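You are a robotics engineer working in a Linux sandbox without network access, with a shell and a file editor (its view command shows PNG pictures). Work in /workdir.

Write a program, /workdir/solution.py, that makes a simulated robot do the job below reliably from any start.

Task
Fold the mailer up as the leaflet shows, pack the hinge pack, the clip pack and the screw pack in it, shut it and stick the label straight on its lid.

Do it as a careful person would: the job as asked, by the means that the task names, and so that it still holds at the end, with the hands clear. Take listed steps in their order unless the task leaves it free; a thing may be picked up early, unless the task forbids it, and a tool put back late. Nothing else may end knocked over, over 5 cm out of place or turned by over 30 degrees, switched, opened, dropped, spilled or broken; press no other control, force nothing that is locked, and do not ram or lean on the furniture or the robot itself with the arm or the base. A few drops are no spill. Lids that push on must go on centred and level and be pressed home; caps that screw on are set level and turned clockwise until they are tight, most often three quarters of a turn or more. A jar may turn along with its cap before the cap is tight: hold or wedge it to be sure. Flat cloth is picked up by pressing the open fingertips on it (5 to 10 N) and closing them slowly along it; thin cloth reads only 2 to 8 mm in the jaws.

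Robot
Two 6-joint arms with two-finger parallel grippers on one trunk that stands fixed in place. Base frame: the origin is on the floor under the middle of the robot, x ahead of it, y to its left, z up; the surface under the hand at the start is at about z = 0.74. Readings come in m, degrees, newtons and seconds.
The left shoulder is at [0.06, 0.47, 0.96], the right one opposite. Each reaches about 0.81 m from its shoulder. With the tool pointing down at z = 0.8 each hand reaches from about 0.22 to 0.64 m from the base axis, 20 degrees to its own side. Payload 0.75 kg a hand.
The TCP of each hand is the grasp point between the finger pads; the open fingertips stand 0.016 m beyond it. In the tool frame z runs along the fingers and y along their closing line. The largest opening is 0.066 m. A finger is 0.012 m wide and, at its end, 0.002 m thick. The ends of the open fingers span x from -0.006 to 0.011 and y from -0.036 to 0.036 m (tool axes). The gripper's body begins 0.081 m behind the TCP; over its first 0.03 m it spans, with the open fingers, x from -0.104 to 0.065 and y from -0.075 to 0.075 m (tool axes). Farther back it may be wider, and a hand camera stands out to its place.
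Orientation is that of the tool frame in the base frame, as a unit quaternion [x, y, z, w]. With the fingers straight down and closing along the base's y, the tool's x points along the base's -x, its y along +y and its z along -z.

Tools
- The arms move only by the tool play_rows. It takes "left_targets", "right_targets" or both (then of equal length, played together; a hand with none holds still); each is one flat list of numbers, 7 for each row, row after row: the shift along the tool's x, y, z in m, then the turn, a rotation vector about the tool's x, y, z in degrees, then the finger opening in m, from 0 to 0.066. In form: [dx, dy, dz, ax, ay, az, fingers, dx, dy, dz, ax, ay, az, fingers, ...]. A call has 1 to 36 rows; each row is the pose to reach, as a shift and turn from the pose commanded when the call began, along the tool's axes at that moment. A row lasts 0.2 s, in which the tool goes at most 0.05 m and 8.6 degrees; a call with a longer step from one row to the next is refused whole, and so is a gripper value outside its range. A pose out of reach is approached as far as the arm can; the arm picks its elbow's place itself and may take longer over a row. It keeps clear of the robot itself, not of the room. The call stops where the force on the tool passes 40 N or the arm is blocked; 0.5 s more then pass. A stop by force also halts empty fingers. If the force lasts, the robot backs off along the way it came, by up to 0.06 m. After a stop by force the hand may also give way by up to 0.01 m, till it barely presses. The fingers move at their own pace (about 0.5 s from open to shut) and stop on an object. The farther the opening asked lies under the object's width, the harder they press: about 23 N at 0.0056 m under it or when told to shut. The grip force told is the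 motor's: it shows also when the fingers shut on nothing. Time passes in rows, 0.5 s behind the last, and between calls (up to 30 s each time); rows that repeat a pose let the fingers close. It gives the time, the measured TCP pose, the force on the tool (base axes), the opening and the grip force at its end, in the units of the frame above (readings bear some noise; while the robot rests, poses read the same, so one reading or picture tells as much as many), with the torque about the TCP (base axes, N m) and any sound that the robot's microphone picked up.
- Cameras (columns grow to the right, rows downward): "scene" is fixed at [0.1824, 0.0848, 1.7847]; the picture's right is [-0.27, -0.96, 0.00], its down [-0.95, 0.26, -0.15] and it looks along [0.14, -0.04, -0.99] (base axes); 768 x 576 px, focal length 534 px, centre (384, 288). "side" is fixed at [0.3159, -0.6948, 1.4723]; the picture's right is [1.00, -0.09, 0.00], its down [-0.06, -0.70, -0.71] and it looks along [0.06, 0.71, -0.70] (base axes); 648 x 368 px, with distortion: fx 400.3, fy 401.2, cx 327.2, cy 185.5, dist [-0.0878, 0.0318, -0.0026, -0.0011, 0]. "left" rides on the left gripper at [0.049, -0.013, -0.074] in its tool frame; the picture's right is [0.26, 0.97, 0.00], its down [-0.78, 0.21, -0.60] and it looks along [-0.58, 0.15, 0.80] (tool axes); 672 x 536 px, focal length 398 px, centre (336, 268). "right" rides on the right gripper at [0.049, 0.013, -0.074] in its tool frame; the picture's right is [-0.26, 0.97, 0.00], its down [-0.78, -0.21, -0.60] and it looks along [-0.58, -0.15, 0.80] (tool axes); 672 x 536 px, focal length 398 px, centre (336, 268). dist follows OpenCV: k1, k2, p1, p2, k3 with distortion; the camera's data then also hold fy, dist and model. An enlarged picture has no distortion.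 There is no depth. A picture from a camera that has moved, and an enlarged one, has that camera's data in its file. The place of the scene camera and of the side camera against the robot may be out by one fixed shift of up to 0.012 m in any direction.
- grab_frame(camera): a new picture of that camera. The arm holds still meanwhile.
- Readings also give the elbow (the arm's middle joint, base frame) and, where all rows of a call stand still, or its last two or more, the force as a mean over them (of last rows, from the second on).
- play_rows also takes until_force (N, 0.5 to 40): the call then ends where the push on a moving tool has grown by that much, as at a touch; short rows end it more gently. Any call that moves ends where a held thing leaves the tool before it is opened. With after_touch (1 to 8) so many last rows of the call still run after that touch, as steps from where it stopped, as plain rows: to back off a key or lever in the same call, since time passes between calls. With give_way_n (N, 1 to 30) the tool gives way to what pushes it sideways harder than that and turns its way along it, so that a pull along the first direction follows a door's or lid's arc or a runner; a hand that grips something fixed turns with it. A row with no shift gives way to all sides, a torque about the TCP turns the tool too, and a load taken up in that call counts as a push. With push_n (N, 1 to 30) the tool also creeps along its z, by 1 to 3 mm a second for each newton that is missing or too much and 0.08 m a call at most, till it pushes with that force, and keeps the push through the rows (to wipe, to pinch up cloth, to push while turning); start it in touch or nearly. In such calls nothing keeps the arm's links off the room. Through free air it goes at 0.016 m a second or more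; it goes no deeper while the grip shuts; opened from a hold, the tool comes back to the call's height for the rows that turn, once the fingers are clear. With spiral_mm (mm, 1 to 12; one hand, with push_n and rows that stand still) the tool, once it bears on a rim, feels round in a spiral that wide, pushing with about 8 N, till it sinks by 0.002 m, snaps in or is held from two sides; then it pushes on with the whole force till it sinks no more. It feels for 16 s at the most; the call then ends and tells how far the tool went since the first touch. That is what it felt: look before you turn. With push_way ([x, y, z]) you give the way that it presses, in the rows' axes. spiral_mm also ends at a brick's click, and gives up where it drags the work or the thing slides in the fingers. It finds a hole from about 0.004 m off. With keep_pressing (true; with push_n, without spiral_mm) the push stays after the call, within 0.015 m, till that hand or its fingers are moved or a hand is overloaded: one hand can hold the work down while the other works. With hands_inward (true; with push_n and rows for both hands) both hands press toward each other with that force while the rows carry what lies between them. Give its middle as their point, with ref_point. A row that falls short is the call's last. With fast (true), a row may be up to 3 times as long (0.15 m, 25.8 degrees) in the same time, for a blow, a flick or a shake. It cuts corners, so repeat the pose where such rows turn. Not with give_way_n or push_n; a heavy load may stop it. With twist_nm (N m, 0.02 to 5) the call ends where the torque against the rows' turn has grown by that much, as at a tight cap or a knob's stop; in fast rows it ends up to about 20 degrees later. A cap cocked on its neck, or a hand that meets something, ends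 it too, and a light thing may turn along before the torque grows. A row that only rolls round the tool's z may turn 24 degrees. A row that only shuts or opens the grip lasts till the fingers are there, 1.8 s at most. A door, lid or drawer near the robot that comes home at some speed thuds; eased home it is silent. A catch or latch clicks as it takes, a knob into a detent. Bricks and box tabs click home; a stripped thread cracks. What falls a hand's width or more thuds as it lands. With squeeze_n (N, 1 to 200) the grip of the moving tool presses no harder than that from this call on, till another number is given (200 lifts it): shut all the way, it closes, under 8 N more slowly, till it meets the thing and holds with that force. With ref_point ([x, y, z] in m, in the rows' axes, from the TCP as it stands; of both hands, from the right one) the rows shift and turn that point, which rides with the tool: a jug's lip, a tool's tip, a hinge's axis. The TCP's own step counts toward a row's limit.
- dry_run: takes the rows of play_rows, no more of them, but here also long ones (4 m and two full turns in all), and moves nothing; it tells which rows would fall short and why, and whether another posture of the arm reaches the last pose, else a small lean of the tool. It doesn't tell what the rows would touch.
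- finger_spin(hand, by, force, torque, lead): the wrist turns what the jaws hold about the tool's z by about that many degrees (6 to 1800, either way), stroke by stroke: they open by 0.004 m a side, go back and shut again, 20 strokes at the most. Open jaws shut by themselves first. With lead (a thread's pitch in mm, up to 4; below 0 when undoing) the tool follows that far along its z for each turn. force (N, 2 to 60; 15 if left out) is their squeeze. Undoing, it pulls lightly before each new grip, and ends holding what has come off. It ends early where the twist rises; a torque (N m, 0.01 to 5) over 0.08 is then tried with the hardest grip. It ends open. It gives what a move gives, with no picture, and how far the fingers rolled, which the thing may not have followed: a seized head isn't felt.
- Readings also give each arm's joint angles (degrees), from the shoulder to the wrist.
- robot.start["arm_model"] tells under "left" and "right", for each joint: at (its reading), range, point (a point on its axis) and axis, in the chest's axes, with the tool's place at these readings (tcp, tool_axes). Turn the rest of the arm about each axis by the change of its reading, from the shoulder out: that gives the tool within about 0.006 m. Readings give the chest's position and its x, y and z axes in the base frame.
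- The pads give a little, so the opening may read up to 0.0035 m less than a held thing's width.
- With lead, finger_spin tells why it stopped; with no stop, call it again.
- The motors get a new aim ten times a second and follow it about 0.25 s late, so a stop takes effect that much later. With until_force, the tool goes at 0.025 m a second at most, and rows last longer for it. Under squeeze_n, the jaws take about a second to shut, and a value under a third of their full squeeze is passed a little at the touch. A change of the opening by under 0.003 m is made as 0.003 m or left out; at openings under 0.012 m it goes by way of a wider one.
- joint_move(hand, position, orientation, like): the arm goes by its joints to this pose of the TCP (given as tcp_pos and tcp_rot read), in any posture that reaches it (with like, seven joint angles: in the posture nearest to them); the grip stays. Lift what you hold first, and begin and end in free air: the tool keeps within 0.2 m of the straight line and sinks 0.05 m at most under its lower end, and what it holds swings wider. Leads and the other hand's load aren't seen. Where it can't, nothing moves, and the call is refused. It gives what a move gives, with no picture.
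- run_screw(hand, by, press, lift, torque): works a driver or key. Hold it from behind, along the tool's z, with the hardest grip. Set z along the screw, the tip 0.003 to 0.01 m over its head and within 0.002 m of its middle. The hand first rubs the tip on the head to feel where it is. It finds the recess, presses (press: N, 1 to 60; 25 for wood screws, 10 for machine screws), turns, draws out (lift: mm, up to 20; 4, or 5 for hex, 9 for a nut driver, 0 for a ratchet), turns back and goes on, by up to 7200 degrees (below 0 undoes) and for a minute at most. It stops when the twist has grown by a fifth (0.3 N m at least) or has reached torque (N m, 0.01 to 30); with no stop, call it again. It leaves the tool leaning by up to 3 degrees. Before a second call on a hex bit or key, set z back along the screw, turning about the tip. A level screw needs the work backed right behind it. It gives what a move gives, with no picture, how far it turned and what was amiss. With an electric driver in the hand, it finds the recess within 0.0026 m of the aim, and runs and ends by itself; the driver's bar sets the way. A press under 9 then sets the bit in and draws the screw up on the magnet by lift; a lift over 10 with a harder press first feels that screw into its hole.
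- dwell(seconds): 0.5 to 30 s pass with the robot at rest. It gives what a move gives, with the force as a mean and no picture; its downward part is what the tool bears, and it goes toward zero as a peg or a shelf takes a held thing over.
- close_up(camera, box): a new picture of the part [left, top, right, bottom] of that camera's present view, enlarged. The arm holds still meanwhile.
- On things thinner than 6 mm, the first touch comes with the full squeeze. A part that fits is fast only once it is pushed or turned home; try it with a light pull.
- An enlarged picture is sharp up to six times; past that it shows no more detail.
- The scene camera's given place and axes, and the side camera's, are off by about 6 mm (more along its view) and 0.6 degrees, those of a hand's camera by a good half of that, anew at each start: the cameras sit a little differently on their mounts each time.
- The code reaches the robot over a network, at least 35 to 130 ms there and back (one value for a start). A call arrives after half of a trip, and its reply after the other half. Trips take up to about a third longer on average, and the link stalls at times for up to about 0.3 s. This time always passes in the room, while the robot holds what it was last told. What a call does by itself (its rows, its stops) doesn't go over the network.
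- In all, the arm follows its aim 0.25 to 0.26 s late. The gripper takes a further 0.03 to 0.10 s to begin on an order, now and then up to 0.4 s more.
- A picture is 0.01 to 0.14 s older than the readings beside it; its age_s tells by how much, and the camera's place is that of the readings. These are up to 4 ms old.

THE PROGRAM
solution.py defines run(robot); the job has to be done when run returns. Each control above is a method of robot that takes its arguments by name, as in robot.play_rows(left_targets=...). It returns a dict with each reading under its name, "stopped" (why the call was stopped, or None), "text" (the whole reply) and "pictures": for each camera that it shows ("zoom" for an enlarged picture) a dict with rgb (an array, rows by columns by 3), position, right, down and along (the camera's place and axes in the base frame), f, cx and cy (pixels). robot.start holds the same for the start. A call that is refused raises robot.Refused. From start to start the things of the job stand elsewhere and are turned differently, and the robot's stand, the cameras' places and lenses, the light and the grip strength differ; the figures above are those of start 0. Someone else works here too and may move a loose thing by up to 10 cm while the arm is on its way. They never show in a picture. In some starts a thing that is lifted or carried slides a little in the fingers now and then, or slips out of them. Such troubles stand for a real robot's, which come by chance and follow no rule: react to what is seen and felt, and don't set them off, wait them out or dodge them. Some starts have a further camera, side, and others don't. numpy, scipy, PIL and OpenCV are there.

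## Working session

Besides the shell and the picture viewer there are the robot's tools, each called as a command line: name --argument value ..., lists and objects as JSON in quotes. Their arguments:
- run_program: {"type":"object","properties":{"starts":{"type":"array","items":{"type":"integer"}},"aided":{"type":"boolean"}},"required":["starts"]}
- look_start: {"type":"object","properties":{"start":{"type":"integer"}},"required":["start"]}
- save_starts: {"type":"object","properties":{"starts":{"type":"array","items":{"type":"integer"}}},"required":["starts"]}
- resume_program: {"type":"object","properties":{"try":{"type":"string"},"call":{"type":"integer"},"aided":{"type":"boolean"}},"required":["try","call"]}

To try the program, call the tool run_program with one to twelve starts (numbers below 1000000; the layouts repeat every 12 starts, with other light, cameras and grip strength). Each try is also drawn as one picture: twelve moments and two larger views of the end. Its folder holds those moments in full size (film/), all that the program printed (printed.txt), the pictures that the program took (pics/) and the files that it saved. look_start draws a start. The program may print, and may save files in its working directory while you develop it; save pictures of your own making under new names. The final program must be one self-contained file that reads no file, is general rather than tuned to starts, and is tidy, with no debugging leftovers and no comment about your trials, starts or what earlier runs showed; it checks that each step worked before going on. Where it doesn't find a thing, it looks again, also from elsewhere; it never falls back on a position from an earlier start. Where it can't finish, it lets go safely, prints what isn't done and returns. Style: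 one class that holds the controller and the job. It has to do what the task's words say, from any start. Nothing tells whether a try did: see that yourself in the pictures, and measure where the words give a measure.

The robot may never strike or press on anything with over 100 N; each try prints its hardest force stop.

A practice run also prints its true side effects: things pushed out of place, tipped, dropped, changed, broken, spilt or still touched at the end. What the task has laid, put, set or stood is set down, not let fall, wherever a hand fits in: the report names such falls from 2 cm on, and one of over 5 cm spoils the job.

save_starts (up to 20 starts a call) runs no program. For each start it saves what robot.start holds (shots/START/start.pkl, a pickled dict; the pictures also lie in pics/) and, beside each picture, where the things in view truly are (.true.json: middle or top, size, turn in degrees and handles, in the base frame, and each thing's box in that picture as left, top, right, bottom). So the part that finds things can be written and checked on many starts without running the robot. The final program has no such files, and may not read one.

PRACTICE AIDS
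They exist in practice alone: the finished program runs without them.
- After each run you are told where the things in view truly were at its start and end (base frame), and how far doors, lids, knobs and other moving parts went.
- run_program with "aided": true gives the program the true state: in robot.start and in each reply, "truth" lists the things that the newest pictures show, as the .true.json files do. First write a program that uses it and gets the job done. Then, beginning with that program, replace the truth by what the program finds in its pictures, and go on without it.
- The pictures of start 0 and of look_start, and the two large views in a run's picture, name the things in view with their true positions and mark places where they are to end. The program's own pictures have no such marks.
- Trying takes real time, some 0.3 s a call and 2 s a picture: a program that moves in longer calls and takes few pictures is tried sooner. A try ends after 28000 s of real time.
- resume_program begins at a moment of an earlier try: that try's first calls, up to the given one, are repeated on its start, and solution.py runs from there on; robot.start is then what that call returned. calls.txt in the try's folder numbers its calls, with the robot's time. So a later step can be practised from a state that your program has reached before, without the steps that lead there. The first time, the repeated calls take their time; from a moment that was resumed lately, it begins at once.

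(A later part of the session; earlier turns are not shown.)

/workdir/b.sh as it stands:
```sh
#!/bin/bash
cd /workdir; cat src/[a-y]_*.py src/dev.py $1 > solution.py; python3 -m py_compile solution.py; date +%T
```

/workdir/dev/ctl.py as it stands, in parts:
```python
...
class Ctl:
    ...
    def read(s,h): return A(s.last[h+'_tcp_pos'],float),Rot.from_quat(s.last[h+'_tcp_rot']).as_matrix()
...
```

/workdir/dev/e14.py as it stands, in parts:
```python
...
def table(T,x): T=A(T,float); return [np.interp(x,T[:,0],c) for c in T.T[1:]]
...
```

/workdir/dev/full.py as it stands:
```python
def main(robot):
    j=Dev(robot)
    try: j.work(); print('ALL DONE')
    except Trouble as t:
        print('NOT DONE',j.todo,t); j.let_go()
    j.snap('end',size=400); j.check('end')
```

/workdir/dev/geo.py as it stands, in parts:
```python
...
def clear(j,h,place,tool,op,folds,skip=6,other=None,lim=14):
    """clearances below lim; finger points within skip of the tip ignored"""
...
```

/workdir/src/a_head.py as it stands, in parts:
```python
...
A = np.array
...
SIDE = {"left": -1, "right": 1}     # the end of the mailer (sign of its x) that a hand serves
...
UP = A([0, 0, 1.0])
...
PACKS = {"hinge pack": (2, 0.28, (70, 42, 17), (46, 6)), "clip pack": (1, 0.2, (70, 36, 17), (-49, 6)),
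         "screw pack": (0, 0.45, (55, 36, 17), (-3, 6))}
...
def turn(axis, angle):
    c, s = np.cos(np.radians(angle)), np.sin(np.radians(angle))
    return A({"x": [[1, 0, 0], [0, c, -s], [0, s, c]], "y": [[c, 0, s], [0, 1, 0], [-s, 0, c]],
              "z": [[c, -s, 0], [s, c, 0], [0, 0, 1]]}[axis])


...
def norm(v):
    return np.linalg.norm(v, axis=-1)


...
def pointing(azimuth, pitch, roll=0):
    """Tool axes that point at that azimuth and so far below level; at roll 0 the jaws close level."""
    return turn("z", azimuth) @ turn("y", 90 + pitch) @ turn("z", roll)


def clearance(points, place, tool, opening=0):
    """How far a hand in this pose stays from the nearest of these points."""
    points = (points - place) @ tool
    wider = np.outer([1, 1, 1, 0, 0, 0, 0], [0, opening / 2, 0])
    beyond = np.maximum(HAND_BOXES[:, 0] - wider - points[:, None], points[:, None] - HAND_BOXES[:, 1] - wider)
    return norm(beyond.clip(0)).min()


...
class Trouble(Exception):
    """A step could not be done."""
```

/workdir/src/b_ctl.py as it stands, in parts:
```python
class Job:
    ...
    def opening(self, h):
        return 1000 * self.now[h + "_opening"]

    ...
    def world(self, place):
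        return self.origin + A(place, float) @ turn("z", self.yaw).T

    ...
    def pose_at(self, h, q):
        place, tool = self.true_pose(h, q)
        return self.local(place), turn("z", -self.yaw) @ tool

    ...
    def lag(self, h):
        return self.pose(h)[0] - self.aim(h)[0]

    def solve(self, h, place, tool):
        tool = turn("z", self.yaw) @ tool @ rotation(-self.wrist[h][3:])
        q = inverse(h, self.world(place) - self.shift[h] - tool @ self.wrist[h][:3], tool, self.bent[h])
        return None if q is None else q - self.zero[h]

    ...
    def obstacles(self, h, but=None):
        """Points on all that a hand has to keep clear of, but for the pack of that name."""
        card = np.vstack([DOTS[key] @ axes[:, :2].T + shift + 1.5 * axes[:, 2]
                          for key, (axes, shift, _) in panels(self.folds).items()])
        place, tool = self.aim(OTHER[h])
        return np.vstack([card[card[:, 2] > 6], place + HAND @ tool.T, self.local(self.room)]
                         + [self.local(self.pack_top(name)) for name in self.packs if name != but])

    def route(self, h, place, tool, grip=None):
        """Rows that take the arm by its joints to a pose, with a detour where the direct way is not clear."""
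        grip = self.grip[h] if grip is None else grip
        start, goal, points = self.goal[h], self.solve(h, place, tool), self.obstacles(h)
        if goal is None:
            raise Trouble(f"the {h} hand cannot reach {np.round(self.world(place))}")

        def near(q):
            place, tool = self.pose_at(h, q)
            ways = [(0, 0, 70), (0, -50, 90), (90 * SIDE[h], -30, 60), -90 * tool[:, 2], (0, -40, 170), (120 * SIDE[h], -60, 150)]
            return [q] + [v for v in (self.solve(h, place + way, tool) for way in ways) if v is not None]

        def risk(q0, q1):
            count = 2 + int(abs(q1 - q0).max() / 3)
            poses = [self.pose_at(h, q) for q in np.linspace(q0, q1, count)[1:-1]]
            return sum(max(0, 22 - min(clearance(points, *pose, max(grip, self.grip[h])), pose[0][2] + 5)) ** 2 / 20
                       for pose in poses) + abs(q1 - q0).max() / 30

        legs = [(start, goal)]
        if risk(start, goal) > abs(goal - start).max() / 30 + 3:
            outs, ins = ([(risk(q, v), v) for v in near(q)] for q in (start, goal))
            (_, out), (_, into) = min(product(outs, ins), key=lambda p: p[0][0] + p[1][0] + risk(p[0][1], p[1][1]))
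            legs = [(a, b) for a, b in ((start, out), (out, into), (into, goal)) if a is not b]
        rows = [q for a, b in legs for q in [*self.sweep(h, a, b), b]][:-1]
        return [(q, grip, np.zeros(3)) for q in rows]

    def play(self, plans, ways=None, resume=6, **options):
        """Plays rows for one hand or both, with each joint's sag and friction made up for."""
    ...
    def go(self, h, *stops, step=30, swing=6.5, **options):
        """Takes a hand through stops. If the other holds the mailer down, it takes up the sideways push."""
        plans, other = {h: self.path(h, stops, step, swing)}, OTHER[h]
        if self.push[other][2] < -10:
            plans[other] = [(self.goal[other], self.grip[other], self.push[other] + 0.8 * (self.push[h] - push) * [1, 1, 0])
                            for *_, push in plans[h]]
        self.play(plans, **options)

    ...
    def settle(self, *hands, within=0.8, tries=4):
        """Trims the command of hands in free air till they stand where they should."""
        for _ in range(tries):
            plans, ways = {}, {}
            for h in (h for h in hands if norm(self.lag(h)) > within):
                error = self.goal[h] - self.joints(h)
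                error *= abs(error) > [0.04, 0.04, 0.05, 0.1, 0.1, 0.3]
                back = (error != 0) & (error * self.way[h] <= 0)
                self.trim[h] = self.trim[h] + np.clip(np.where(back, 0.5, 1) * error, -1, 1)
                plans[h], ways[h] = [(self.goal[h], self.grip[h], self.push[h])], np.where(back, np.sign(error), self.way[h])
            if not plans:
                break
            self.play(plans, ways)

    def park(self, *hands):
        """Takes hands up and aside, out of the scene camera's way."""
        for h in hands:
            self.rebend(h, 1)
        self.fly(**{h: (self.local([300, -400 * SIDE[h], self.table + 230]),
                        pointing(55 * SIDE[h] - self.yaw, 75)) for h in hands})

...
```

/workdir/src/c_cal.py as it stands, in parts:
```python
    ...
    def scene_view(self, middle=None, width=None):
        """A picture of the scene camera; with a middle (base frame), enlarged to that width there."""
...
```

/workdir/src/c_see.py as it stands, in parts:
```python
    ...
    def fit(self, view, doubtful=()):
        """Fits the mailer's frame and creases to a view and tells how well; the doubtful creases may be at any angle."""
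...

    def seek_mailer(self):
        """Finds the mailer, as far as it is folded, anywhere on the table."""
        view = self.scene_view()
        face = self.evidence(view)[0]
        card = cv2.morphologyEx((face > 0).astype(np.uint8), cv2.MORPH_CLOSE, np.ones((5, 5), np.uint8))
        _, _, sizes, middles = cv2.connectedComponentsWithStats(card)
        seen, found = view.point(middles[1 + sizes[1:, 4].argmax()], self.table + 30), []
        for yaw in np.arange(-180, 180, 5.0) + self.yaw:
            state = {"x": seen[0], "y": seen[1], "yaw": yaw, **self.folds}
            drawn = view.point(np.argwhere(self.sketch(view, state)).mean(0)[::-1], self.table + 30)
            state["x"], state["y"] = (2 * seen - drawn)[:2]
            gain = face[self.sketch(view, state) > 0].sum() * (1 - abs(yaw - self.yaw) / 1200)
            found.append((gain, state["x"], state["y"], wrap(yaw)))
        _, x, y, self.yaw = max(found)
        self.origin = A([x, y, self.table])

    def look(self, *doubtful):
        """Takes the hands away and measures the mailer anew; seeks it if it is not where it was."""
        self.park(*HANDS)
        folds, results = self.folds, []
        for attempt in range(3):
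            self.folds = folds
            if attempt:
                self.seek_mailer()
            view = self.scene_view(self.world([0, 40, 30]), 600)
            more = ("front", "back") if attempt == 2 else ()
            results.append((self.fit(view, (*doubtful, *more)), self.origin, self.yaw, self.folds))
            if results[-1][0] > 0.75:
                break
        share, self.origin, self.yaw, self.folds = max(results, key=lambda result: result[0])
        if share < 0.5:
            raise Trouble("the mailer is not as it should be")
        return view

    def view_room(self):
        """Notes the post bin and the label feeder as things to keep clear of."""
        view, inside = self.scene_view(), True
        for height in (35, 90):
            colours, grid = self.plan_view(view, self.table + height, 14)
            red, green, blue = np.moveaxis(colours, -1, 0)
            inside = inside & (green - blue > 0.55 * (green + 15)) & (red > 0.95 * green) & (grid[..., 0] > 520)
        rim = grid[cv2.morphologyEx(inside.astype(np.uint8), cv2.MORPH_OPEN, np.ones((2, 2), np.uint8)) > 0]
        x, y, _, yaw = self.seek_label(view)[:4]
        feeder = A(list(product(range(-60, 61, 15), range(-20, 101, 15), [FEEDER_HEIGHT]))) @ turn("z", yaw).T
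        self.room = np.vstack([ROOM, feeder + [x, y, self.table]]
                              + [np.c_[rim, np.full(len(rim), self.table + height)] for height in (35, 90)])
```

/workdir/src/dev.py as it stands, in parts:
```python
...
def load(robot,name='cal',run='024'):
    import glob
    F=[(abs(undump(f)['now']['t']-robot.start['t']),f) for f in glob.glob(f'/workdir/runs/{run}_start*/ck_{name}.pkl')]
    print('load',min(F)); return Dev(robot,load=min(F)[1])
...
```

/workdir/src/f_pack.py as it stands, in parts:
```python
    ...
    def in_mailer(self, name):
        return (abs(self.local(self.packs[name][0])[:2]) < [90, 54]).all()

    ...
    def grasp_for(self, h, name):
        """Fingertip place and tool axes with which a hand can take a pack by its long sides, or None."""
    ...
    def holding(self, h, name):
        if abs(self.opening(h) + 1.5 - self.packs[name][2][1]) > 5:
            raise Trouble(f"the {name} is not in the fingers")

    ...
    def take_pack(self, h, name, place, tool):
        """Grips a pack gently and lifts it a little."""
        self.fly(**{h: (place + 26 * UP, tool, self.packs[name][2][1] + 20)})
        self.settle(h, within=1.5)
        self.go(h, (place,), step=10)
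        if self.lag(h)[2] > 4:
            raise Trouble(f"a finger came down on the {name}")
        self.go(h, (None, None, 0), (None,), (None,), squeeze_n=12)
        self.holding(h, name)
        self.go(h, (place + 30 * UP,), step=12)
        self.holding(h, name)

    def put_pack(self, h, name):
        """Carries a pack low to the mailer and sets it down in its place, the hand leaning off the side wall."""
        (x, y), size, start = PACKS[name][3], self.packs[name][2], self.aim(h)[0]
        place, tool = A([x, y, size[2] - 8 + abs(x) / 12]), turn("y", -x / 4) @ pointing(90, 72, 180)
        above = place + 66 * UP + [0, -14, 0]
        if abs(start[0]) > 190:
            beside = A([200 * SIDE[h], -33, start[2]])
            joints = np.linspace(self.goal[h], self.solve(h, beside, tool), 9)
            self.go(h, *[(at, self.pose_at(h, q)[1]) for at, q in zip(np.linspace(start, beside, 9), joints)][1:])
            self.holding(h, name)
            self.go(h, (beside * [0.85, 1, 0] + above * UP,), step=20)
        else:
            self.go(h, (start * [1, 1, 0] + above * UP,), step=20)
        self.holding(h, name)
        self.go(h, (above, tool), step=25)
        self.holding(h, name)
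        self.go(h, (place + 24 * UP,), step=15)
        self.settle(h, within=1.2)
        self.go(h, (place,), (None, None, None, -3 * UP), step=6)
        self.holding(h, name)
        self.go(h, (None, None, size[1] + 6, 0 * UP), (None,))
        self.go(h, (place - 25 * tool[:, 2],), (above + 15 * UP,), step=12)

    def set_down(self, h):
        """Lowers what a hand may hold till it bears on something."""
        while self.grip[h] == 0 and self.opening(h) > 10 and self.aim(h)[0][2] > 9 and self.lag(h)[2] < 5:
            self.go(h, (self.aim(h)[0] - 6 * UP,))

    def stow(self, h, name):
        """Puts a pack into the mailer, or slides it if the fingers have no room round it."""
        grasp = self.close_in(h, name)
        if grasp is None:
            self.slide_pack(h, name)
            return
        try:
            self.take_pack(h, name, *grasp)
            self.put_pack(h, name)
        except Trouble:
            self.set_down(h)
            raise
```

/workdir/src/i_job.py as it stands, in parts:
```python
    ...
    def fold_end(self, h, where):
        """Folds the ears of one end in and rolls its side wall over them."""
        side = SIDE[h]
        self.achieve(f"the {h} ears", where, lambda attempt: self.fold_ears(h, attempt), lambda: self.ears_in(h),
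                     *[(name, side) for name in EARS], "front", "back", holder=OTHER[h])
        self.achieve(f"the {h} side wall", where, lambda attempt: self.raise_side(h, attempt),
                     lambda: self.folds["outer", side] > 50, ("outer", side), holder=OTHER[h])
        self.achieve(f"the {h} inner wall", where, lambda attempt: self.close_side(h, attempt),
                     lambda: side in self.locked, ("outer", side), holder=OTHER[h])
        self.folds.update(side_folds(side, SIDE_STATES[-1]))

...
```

View /workdir/tmp/a.png

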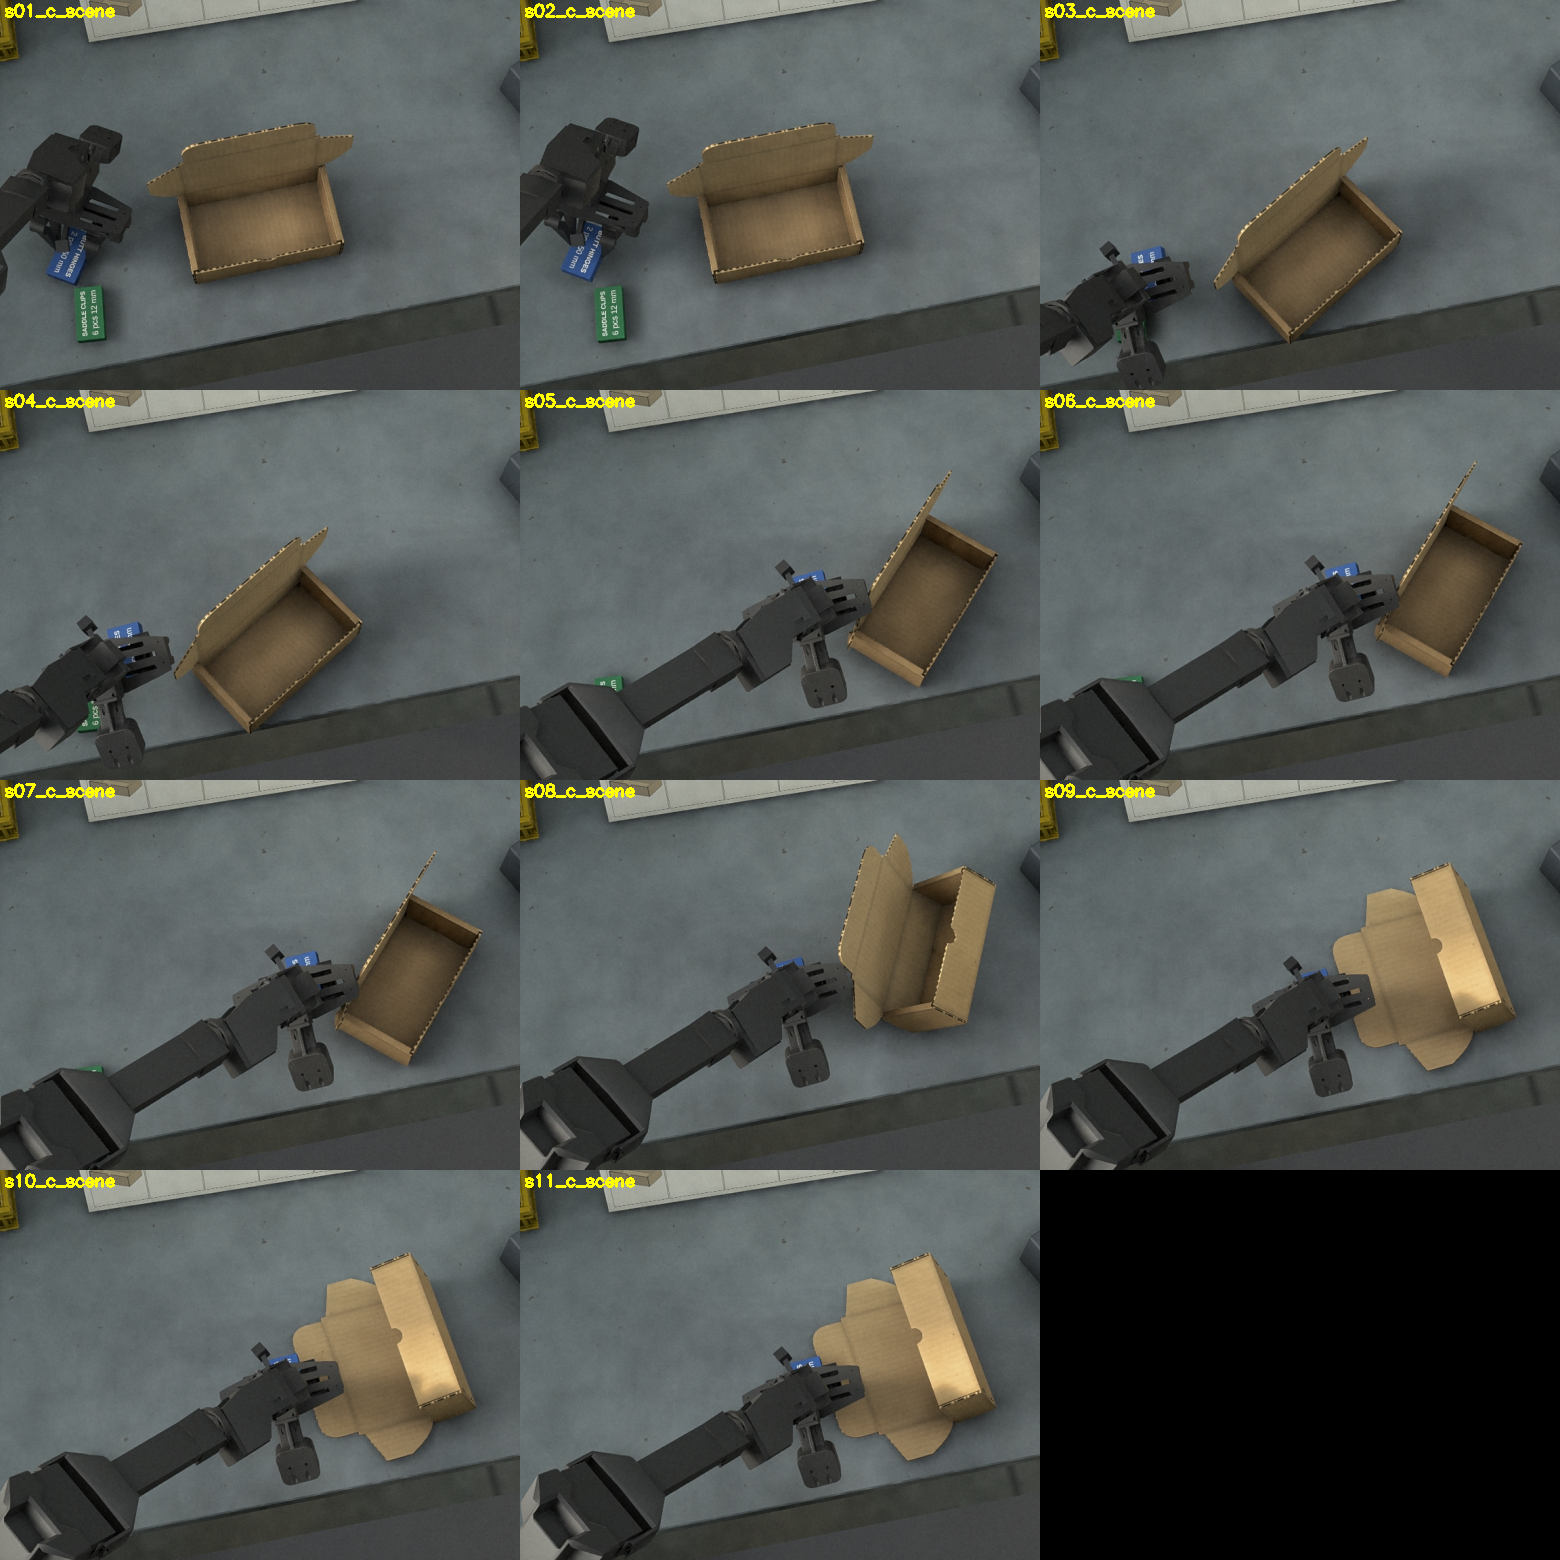

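```bash
cd /workdir && python3 - <<'E'
def sub(p,a,b,n=1):
    s=open(p).read(); assert s.count(a)>=1,(p,a); open(p,'w').write(s.replace(a,b) if n==0 else s.replace(a,b,n))
sub('src/a_head.py','''def clearance(points, place, tool, opening=0):
    """How far a hand in this pose stays from the nearest of these points."""
    points = (points - place) @ tool
    wider = np.outer([1, 1, 1, 0, 0, 0, 0], [0, opening / 2, 0])
''','''def clearance(points, place, tool, opening=0, laden=False):
    """How far a hand in this pose, with a pack in it if it is laden, stays from the nearest of these points."""
    points = (points - place) @ tool
    wider = np.outer([1, 1, 1, 0, 0, 0, 0], [0, opening / 2, 0])
    wider[0] += laden * A([28, 0, 12])
''')
s=open('src/b_ctl.py').read()
s=s.replace('''        start, goal, points = self.goal[h], self.solve(h, place, tool), self.obstacles(h)
''','''        start, goal, points = self.goal[h], self.solve(h, place, tool), self.obstacles(h, load)
        width = max(grip, self.grip[h], self.opening(h))
''').replace("def route(self, h, place, tool, grip=None):","def route(self, h, place, tool, grip=None, load=None):")
s=s.replace("clearance(points, *pose, max(grip, self.grip[h]))","clearance(points, *pose, width, bool(load))")
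s=s.replace('''            for h in (h for h in hands if norm(self.lag(h)) > within):
''','''            for h in (h for h in hands if norm(self.lag(h)) > within):
                if norm(self.lag(h)) > 18:
                    raise Trouble(f"something is in the {h} hand's way")
''')
open('src/b_ctl.py','w').write(s)
s=open('src/f_pack.py').read()
a=s.index("    def put_pack"); b=s.index("    def set_down")
s=s[:a]+'''    def carry_pack(self, h, name):
        """Carries a pack to beside the mailer, where the hand has room to turn."""
        joints = [self.goal[h]] + [row[0] for row in self.route(h, A([270 * SIDE[h], -45, 55]), pointing(90, 88, 180), 0, name)]
        self.play({h: [(a + (b - a) * k / 3, 0, 0 * UP) for a, b in zip(joints, joints[1:]) for k in (1, 2, 3)]})
        self.holding(h, name)

    def put_pack(self, h, name):
        """Sets a pack down at its place in the mailer, the hand leaning off the side wall."""
        (x, y), size = PACKS[name][3], self.packs[name][2]
        place, tool = A([x, y, size[2] - 8 + abs(x) / 12]), turn("y", -x / 4) @ pointing(90, 72, 180)
        above = place + 68 * UP + [0, -16, 0]
        self.go(h, ([180 * SIDE[h], -40, above[2] + 6], pointing(90, 82, 180)), step=20)
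        self.holding(h, name)
        self.check_place()
        self.go(h, (above, tool), step=20)
        self.holding(h, name)
        self.go(h, (place + 24 * UP,), step=15)
        self.settle(h, within=1.2)
        self.go(h, (place,), (None, None, None, -3 * UP), step=6)
        self.holding(h, name)
        self.go(h, (None, None, size[1] + 6, 0 * UP), (None,))
        self.go(h, (place - 25 * tool[:, 2],), (above + 15 * UP,), step=12)

'''+s[b:]
s=s.replace('''        self.go(h, (place + 30 * UP,), step=12)
        self.holding(h, name)
''','''        self.go(h, (place + (34 + 42 * self.in_mailer(name)) * UP,), step=12)
        self.holding(h, name)
''').replace('''"""Grips a pack gently and lifts it a little."""''','''"""Grips a pack gently and lifts it clear."""''')
s=s.replace('''            self.take_pack(h, name, *grasp)
''','''            self.take_pack(h, name, *grasp)
            self.carry_pack(h, name)
''')
open('src/f_pack.py','w').write(s)
s=open('src/c_see.py').read()
s=s.replace('''    def seek_mailer(self):
        """Finds the mailer, as far as it is folded, anywhere on the table."""''','''    def seek_mailer(self, about):
        """Finds the mailer, as far as it is folded, anywhere on the table and within a quarter turn of that yaw."""''')
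s=s.replace("for yaw in np.arange(-180, 180, 5.0) + self.yaw:","for yaw in np.arange(-90, 90, 5.0) + about:").replace("(1 - abs(yaw - self.yaw) / 1200)","(1 - abs(yaw - about) / 1200)")
a=s.index("        folds, results = self.folds, []"); b=s.index("    def view_room")
s=s[:a]+'''        folds, yaw, results = self.folds, self.yaw, []
        for about, more in ((None, ()), (yaw, ()), (yaw, ("front", "back")), (yaw + 180, ())):
            self.folds = folds
            if about is not None:
                self.seek_mailer(about)
            view = self.scene_view(self.world([0, 40, 30]), 600)
            results.append((self.fit(view, (*doubtful, *more)), self.origin, self.yaw, self.folds))
            if results[-1][0] > 0.75:
                break
        share, self.origin, self.yaw, self.folds = max(results, key=lambda result: result[0])
        if share < 0.6:
            raise Trouble("the mailer is not as it should be")

    def check_place(self):
        """Makes sure, past the hands, that the mailer still lies where it was."""
        known = origin, yaw, _ = self.origin, self.yaw, self.folds
        share = self.fit(self.scene_view(self.world([0, 40, 30]), 600))
        moved = share < 0.5 or norm(self.origin - origin) > 7 or abs(self.yaw - yaw) > 4
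        self.origin, self.yaw, self.folds = known
        if moved:
            raise Trouble("the mailer has been moved")

'''+s[b:]
open('src/c_see.py','w').write(s)
sub('src/i_job.py','self.folds["outer", side] > 50','self.folds["outer", side] > 42')
E
grep -n "look(" src/*.py | grep -v "def look"; cat dev/sim.py | head -60
```

```text
src/d_place.py:101:            self.look()
src/i_job.py:18:            self.look(*doubtful)
exec(open('/workdir/dev/geo.py').read())
class Sim(Job):
    """kinematic dry run: prints low clearances per call"""
    lim=9; verbose=0
    def __init__(s,x=380,folds=None):
        super().__init__(NoRobot(0)); s.origin=A([x,-15,740.]); s.yaw=-90.; s.folds={**dict.fromkeys(list(PANELS)[1:],0.),**(folds or {})}; s.moving=(); s.on=False; s.t=0
        s.adrift=set(); s.park(*HANDS); s.on=True
    def call(s,name,**a): s.t+=a.get('seconds',0); return {'stopped':None,'text':''}
    def joints(s,h): return s.goal[h] if h in s.goal else super().joints(h)
    def opening(s,h): return s.grip[h]
    def ang(s,*a): pass
    def show(s,*a): pass
    def snap(s,*a,**k): pass
    def drag(s,*a,**k):
        on=s.on; s.on=False; super().drag(*a,**k); s.on=on
    def fold(s,h,panel,*a,**k):
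        s.moving=(nm(panel),); s.mv=(h,panel,s.folds[panel],A([s.stroke(h,panel,a[0],x)[0] for x in range(-40,170)])); s.top=-99
        super().fold(h,panel,*a,**k); s.moving=()
    def play(s,plans,ways=None,**o):
        import inspect
        who='<'.join(f'{f.function}:{f.lineno}' if f.function not in('go','fly') else f.function for f in inspect.stack()[1:4])
        worst={}; n=max(map(len,plans.values())); s.t+=.2*n+.6
        for k in range(n):
            for h,p in plans.items(): s.goal[h],s.grip[h],s.push[h]=p[min(k,len(p)-1)]
            if not s.on: continue
            if s.moving:
                hh,pn,r0,P=s.mv; x=norm(P-s.aim(hh)[0]).argmin()-40; s.top=max(s.top,x); s.folds[pn]=max(x,r0,SET*s.top)
            for h in plans:
                if len(plans)==2 and s.push[h][2]<-10 and n>1 and norm(plans[h][0][0]-plans[h][-1][0])<1e-6: continue
                q=s.goal[h]; c,_=clear(s,h,*s.aim(h),s.grip[h],s.folds,skip=14,other=(*s.aim(OTHER[h]),s.grip[OTHER[h]]),lim=s.lim+6)
                for x in ('sing','joint','REACH'): c.pop(x,0)
                c={a:v for a,v in c.items() if (v[0]<s.lim or a in('stand','leaflet','hand')) and not(a in s.moving)}
                if q[4]<24: c['q4']=(round(q[4]),'')
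                m=np.minimum(q-JOINT_MIN,JOINT_MAX-q); m[2]=q[2]-24
                if m.min()<7: c['joint']=(round(m.min()),int(m.argmin()))
                for a,v in c.items():
                    if v[0]<worst.get((h[0],a),(99,))[0]: worst[h[0],a]=(*v,f'{k+1}/{n}')
        if worst or s.verbose: print(who,' '.join(f'{h}:{a}={v[0]}({v[1]},{v[2]})' for (h,a),v in worst.items()), *([s.goal[h].round() for h in plans] if s.verbose or 1 else []))
```

```bash
cd /workdir && cat > tmp/t_carry.py <<'E'
exec(open('/workdir/dev/sim.py').read())
import json,builtins
TRAY={'front':90.,'back':89.,('wing',-1):13.,**{(n,s):90. for n in ('front ear','back ear','outer','top','inner') for s in (-1,1)}}
class S(Sim):
    def __init__(s):
        super().__init__(380,TRAY); s.origin=A([380,40,740.]); s.worst={}; s.held=None
    def holding(s,*a): pass
    def check_place(s): pass
    def hand_view(s,h): return None
    def find_pack(s,v,name): s.cost=0; return s.packs[name]
    def opening(s,h): return s.grip[h] or (s.packs[s.held][2][1] if getattr(s,'held',None) else 0)
    def play(s,plans,ways=None,**o):
        import inspect
        who=[f.function for f in inspect.stack()[1:4] if f.function not in('go','fly')][0]
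        for h,p in plans.items():
            for row in p:
                q0=s.goal[h]; s.goal[h],s.grip[h],s.push[h]=row
                if not s.on: continue
                for q in np.linspace(q0,row[0],3)[1:]:
                    place,tool=s.pose_at(h,q)
                    c,_=clear(s,h,place,tool,s.opening(h),s.folds,skip=0,lim=22)
                    for x in ('packs','table','feeder','sing'): c.pop(x,0)
                    if not o.get('fast') and q[4]<20: c['q4']=(round(q[4]),'')
                    if who in('carry_pack',):
                        c['z']=(round(place[2]-15),''); c['-z']=(round(130-place[2]),'')
                        c['load']=(round(clearance(s.obstacles(h,s.held),place,tool,42,True)),'')
                    for a,v in c.items():
                        if v[0]<s.worst.get((who,a),(lim.get(who,14),))[0]: s.worst[who,a]=v
lim={'put_pack':8,'take_pack':8}
import __main__
rng=np.random.default_rng(int(sys.argv[1]))
for n in range(12):
    T=json.load(open(glob.glob(f'/workdir/shots/{n}/pics/*scene.true.json')[0])); T=T if isinstance(T,list) else T.get('things',T)
    print=lambda *a: None
    s=S()
    for t in T:
        if t['name'] in PACKS:
            p=A(t['centre'])*1000; p[2]=740; y=t['yaw']
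            if int(sys.argv[1]): p[:2]+=rng.uniform(-50,50,2); y=rng.uniform(0,180); p[0]=np.clip(p[0],250,600)
            if p[1]<270 and p[0]<570: p[1]=290
            s.packs[t['name']]=(p,y,A(PACKS[t['name']][2]))
    for name in list(s.packs):
        s.worst={}; s.held=name; f=s.packs[name]
        try:
            if s.grasp_for('left',name) is None: raise Trouble('no grasp')
            s.stow('left',name); s.packs[name]=(s.world([*PACKS[name][3],0]),0,f[2]); s.park('left'); e=''
        except Trouble as t: e=str(t); s.on=False; s.park('left'); s.on=True
        builtins.print(n,name[:5],f[0][:2].round(),round(f[1]),e,' '.join(f'{w[:5]}:{a}={v[0]}({v[1]})' for (w,a),v in s.worst.items()))
E
time python3 tmp/t_carry.py 0
```

```text
0 hinge [272. 342.] -142  put_p:front=7.4(f-75) put_p:topR=6.5(f+48) put_p:innerR=6.5(f+48)
0 clip  [572. 273.] -105  carry:-z=-80() put_p:front=7.4(f+75) put_p:topL=7.1(f-45) put_p:innerL=7.1(f-45)
0 screw [392. 307.] 17  
1 hinge [285. 295.] 98  put_p:front=7.4(f-75) put_p:topR=6.5(f+48) put_p:innerR=6.5(f+48)
1 clip  [409. 444.] 17  put_p:front=7.4(f+75) put_p:topL=7.1(f-45) put_p:innerL=7.1(f-45)
1 screw [445. 286.] 161  
2 hinge [578. 421.] 56  put_p:front=7.4(f-75) put_p:topR=6.5(f+48) put_p:innerR=6.5(f+48)
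2 clip  [495. 289.] 142  put_p:front=7.4(f+75) put_p:topL=7.1(f-45) put_p:innerL=7.1(f-45)
2 screw [389. 270.] 108  
3 hinge [638. 410.] 112  put_p:front=7.4(f-75) put_p:topR=6.5(f+48) put_p:innerR=6.5(f+48)
3 clip  [365. 407.] 64  put_p:front=7.4(f+75) put_p:topL=7.1(f-45) put_p:innerL=7.1(f-45)
3 screw [530. 456.] 45  
4 hinge [326. 297.] 48  put_p:front=7.4(f-75) put_p:topR=6.5(f+48) put_p:innerR=6.5(f+48)
4 clip  [466. 290.] -32  put_p:front=7.4(f+75) put_p:topL=7.1(f-45) put_p:innerL=7.1(f-45)
4 screw [520. 369.] -151  
5 hinge [348. 477.] 92  put_p:front=7.4(f-75) put_p:topR=6.5(f+48) put_p:innerR=6.5(f+48)
5 clip  [490. 290.] -87  put_p:front=7.4(f+75) put_p:topL=7.1(f-45) put_p:innerL=7.1(f-45)
5 screw [505. 356.] -62  
6 hinge [343. 304.] 1  put_p:front=7.4(f-75) put_p:topR=6.5(f+48) put_p:innerR=6.5(f+48)
6 clip  [611. 440.] -79  put_p:front=7.4(f+75) put_p:topL=7.1(f-45) put_p:innerL=7.1(f-45)
6 screw [447. 422.] -105  
7 hinge [525. 358.] 7  carry:-z=0() put_p:front=7.4(f-75) put_p:topR=6.5(f+48) put_p:innerR=6.5(f+48)
7 clip  [441. 270.] 37  put_p:front=7.4(f+75) put_p:topL=7.1(f-45) put_p:innerL=7.1(f-45)
7 screw [287. 274.] -92  
8 hinge [403. 446.] 23  put_p:front=7.4(f-75) put_p:topR=6.5(f+48) put_p:innerR=6.5(f+48)
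8 clip  [505. 281.] -174  put_p:front=7.4(f+75) put_p:topL=7.1(f-45) put_p:innerL=7.1(f-45)
8 screw [555. 290.] 92  
9 hinge [574. 249.] 100  put_p:front=7.4(f-75) put_p:topR=6.5(f+48) put_p:innerR=6.5(f+48)
9 clip  [352. 274.] 154  put_p:front=7.4(f+75) put_p:topL=7.1(f-45) put_p:innerL=7.1(f-45)
9 screw [239. 280.] -44  
10 hinge [450. 290.] -151  put_p:front=7.4(f-75) put_p:topR=6.5(f+48) put_p:innerR=6.5(f+48)
10 clip  [342. 339.] -58  put_p:front=7.4(f+75) put_p:topL=7.1(f-45) put_p:innerL=7.1(f-45)
10 screw [627. 353.] -71  
11 hinge [405. 290.] 148  put_p:front=7.4(f-75) put_p:topR=6.5(f+48) put_p:innerR=6.5(f+48)
11 clip  [309. 279.] -5  put_p:front=7.4(f+75) put_p:topL=7.1(f-45) put_p:innerL=7.1(f-45)
11 screw [574. 427.] 124  
real	1m50.582s
user	1m50.291s
sys	0m0.164s
```

```bash
cd /workdir && python3 - <<'E'
s=open('src/b_ctl.py').read()
a=s.index("        def near(q):"); b=s.index("        legs = [(start, goal)]")
s=s[:a]+'''        def near(q):
            place, tool = self.pose_at(h, q)
            ways = [(0, 0, 70), (0, -50, 90), (90 * SIDE[h], -30, 60), -90 * tool[:, 2], (0, -40, 170), (120 * SIDE[h], -60, 150)]
            ways = [(0, 0, 30), (70 * SIDE[h], 0, 10), (90 * SIDE[h], -60, 20), (0, -70, 20), *ways[:2]] if load else ways
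            return [q] + [v for v in (self.solve(h, place + way, tool) for way in ways) if v is not None]

        def risk(q0, q1):
            count = 2 + int(abs(q1 - q0).max() / 3)
            poses = [self.pose_at(h, q) for q in np.linspace(q0, q1, count)[1:-1]]
            return sum(max(0, 22 - min(clearance(points, *pose, width, bool(load)), pose[0][2] + 5)) ** 2 / 20
                       for pose in poses) + abs(q1 - q0).max() / 30

'''+s[b:]
open('src/b_ctl.py','w').write(s)
E
sed -i "s/lim={'put_pack':8/lim={'put_pack':6/" tmp/t_carry.py
(python3 tmp/t_carry.py 0 | awk 'NF>5' > tmp/o1 &  python3 tmp/t_carry.py 1 | awk 'NF>5' > tmp/o2; wait); cat tmp/o1; echo; cat tmp/o2
```

```text
0 clip  [572. 273.] -105  carry:-z=-3()

0 clip  [600. 254.] 76 no grasp 
1 hinge [250. 320.] 97  take_:stand=2.6(f-81)
3 hinge [600. 376.] 175  take_:joint=6.8(1)
8 screw [588. 253.] 119 no grasp 
```

```bash
cd /workdir; ./b.sh dev/full.py
cat > sm.sh <<'E'
#!/bin/bash
# summary of all starts of a run number
cd /workdir; for d in $(ls -d runs/$1_start* | sort -V); do echo "--- $d"; grep -E '^=====|^Trouble|^NOT DONE|^ALL DONE|Error|^labelled|^clicks [^2]|^slide|STOP.*(force|block)' $d/log.txt | sed -E 's/^===== (the )?(.*) 0 [0-9]+ [0-9.]+$/\2;/; s/^===== (the )?(.*) ([1-9]) ([0-9]+) [0-9.]+$/**\2 \3@\4;/' | cut -c1-150 | tr '\n' ' ' | sed -E 's/raising the lid; front wall; back wall;/walls;/; s/(left|right) ears; (left|right) side wall; (left|right) inner wall;/\1 end;/g'; echo; done
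E
chmod +x sm.sh
```

```text
12:27:14
```

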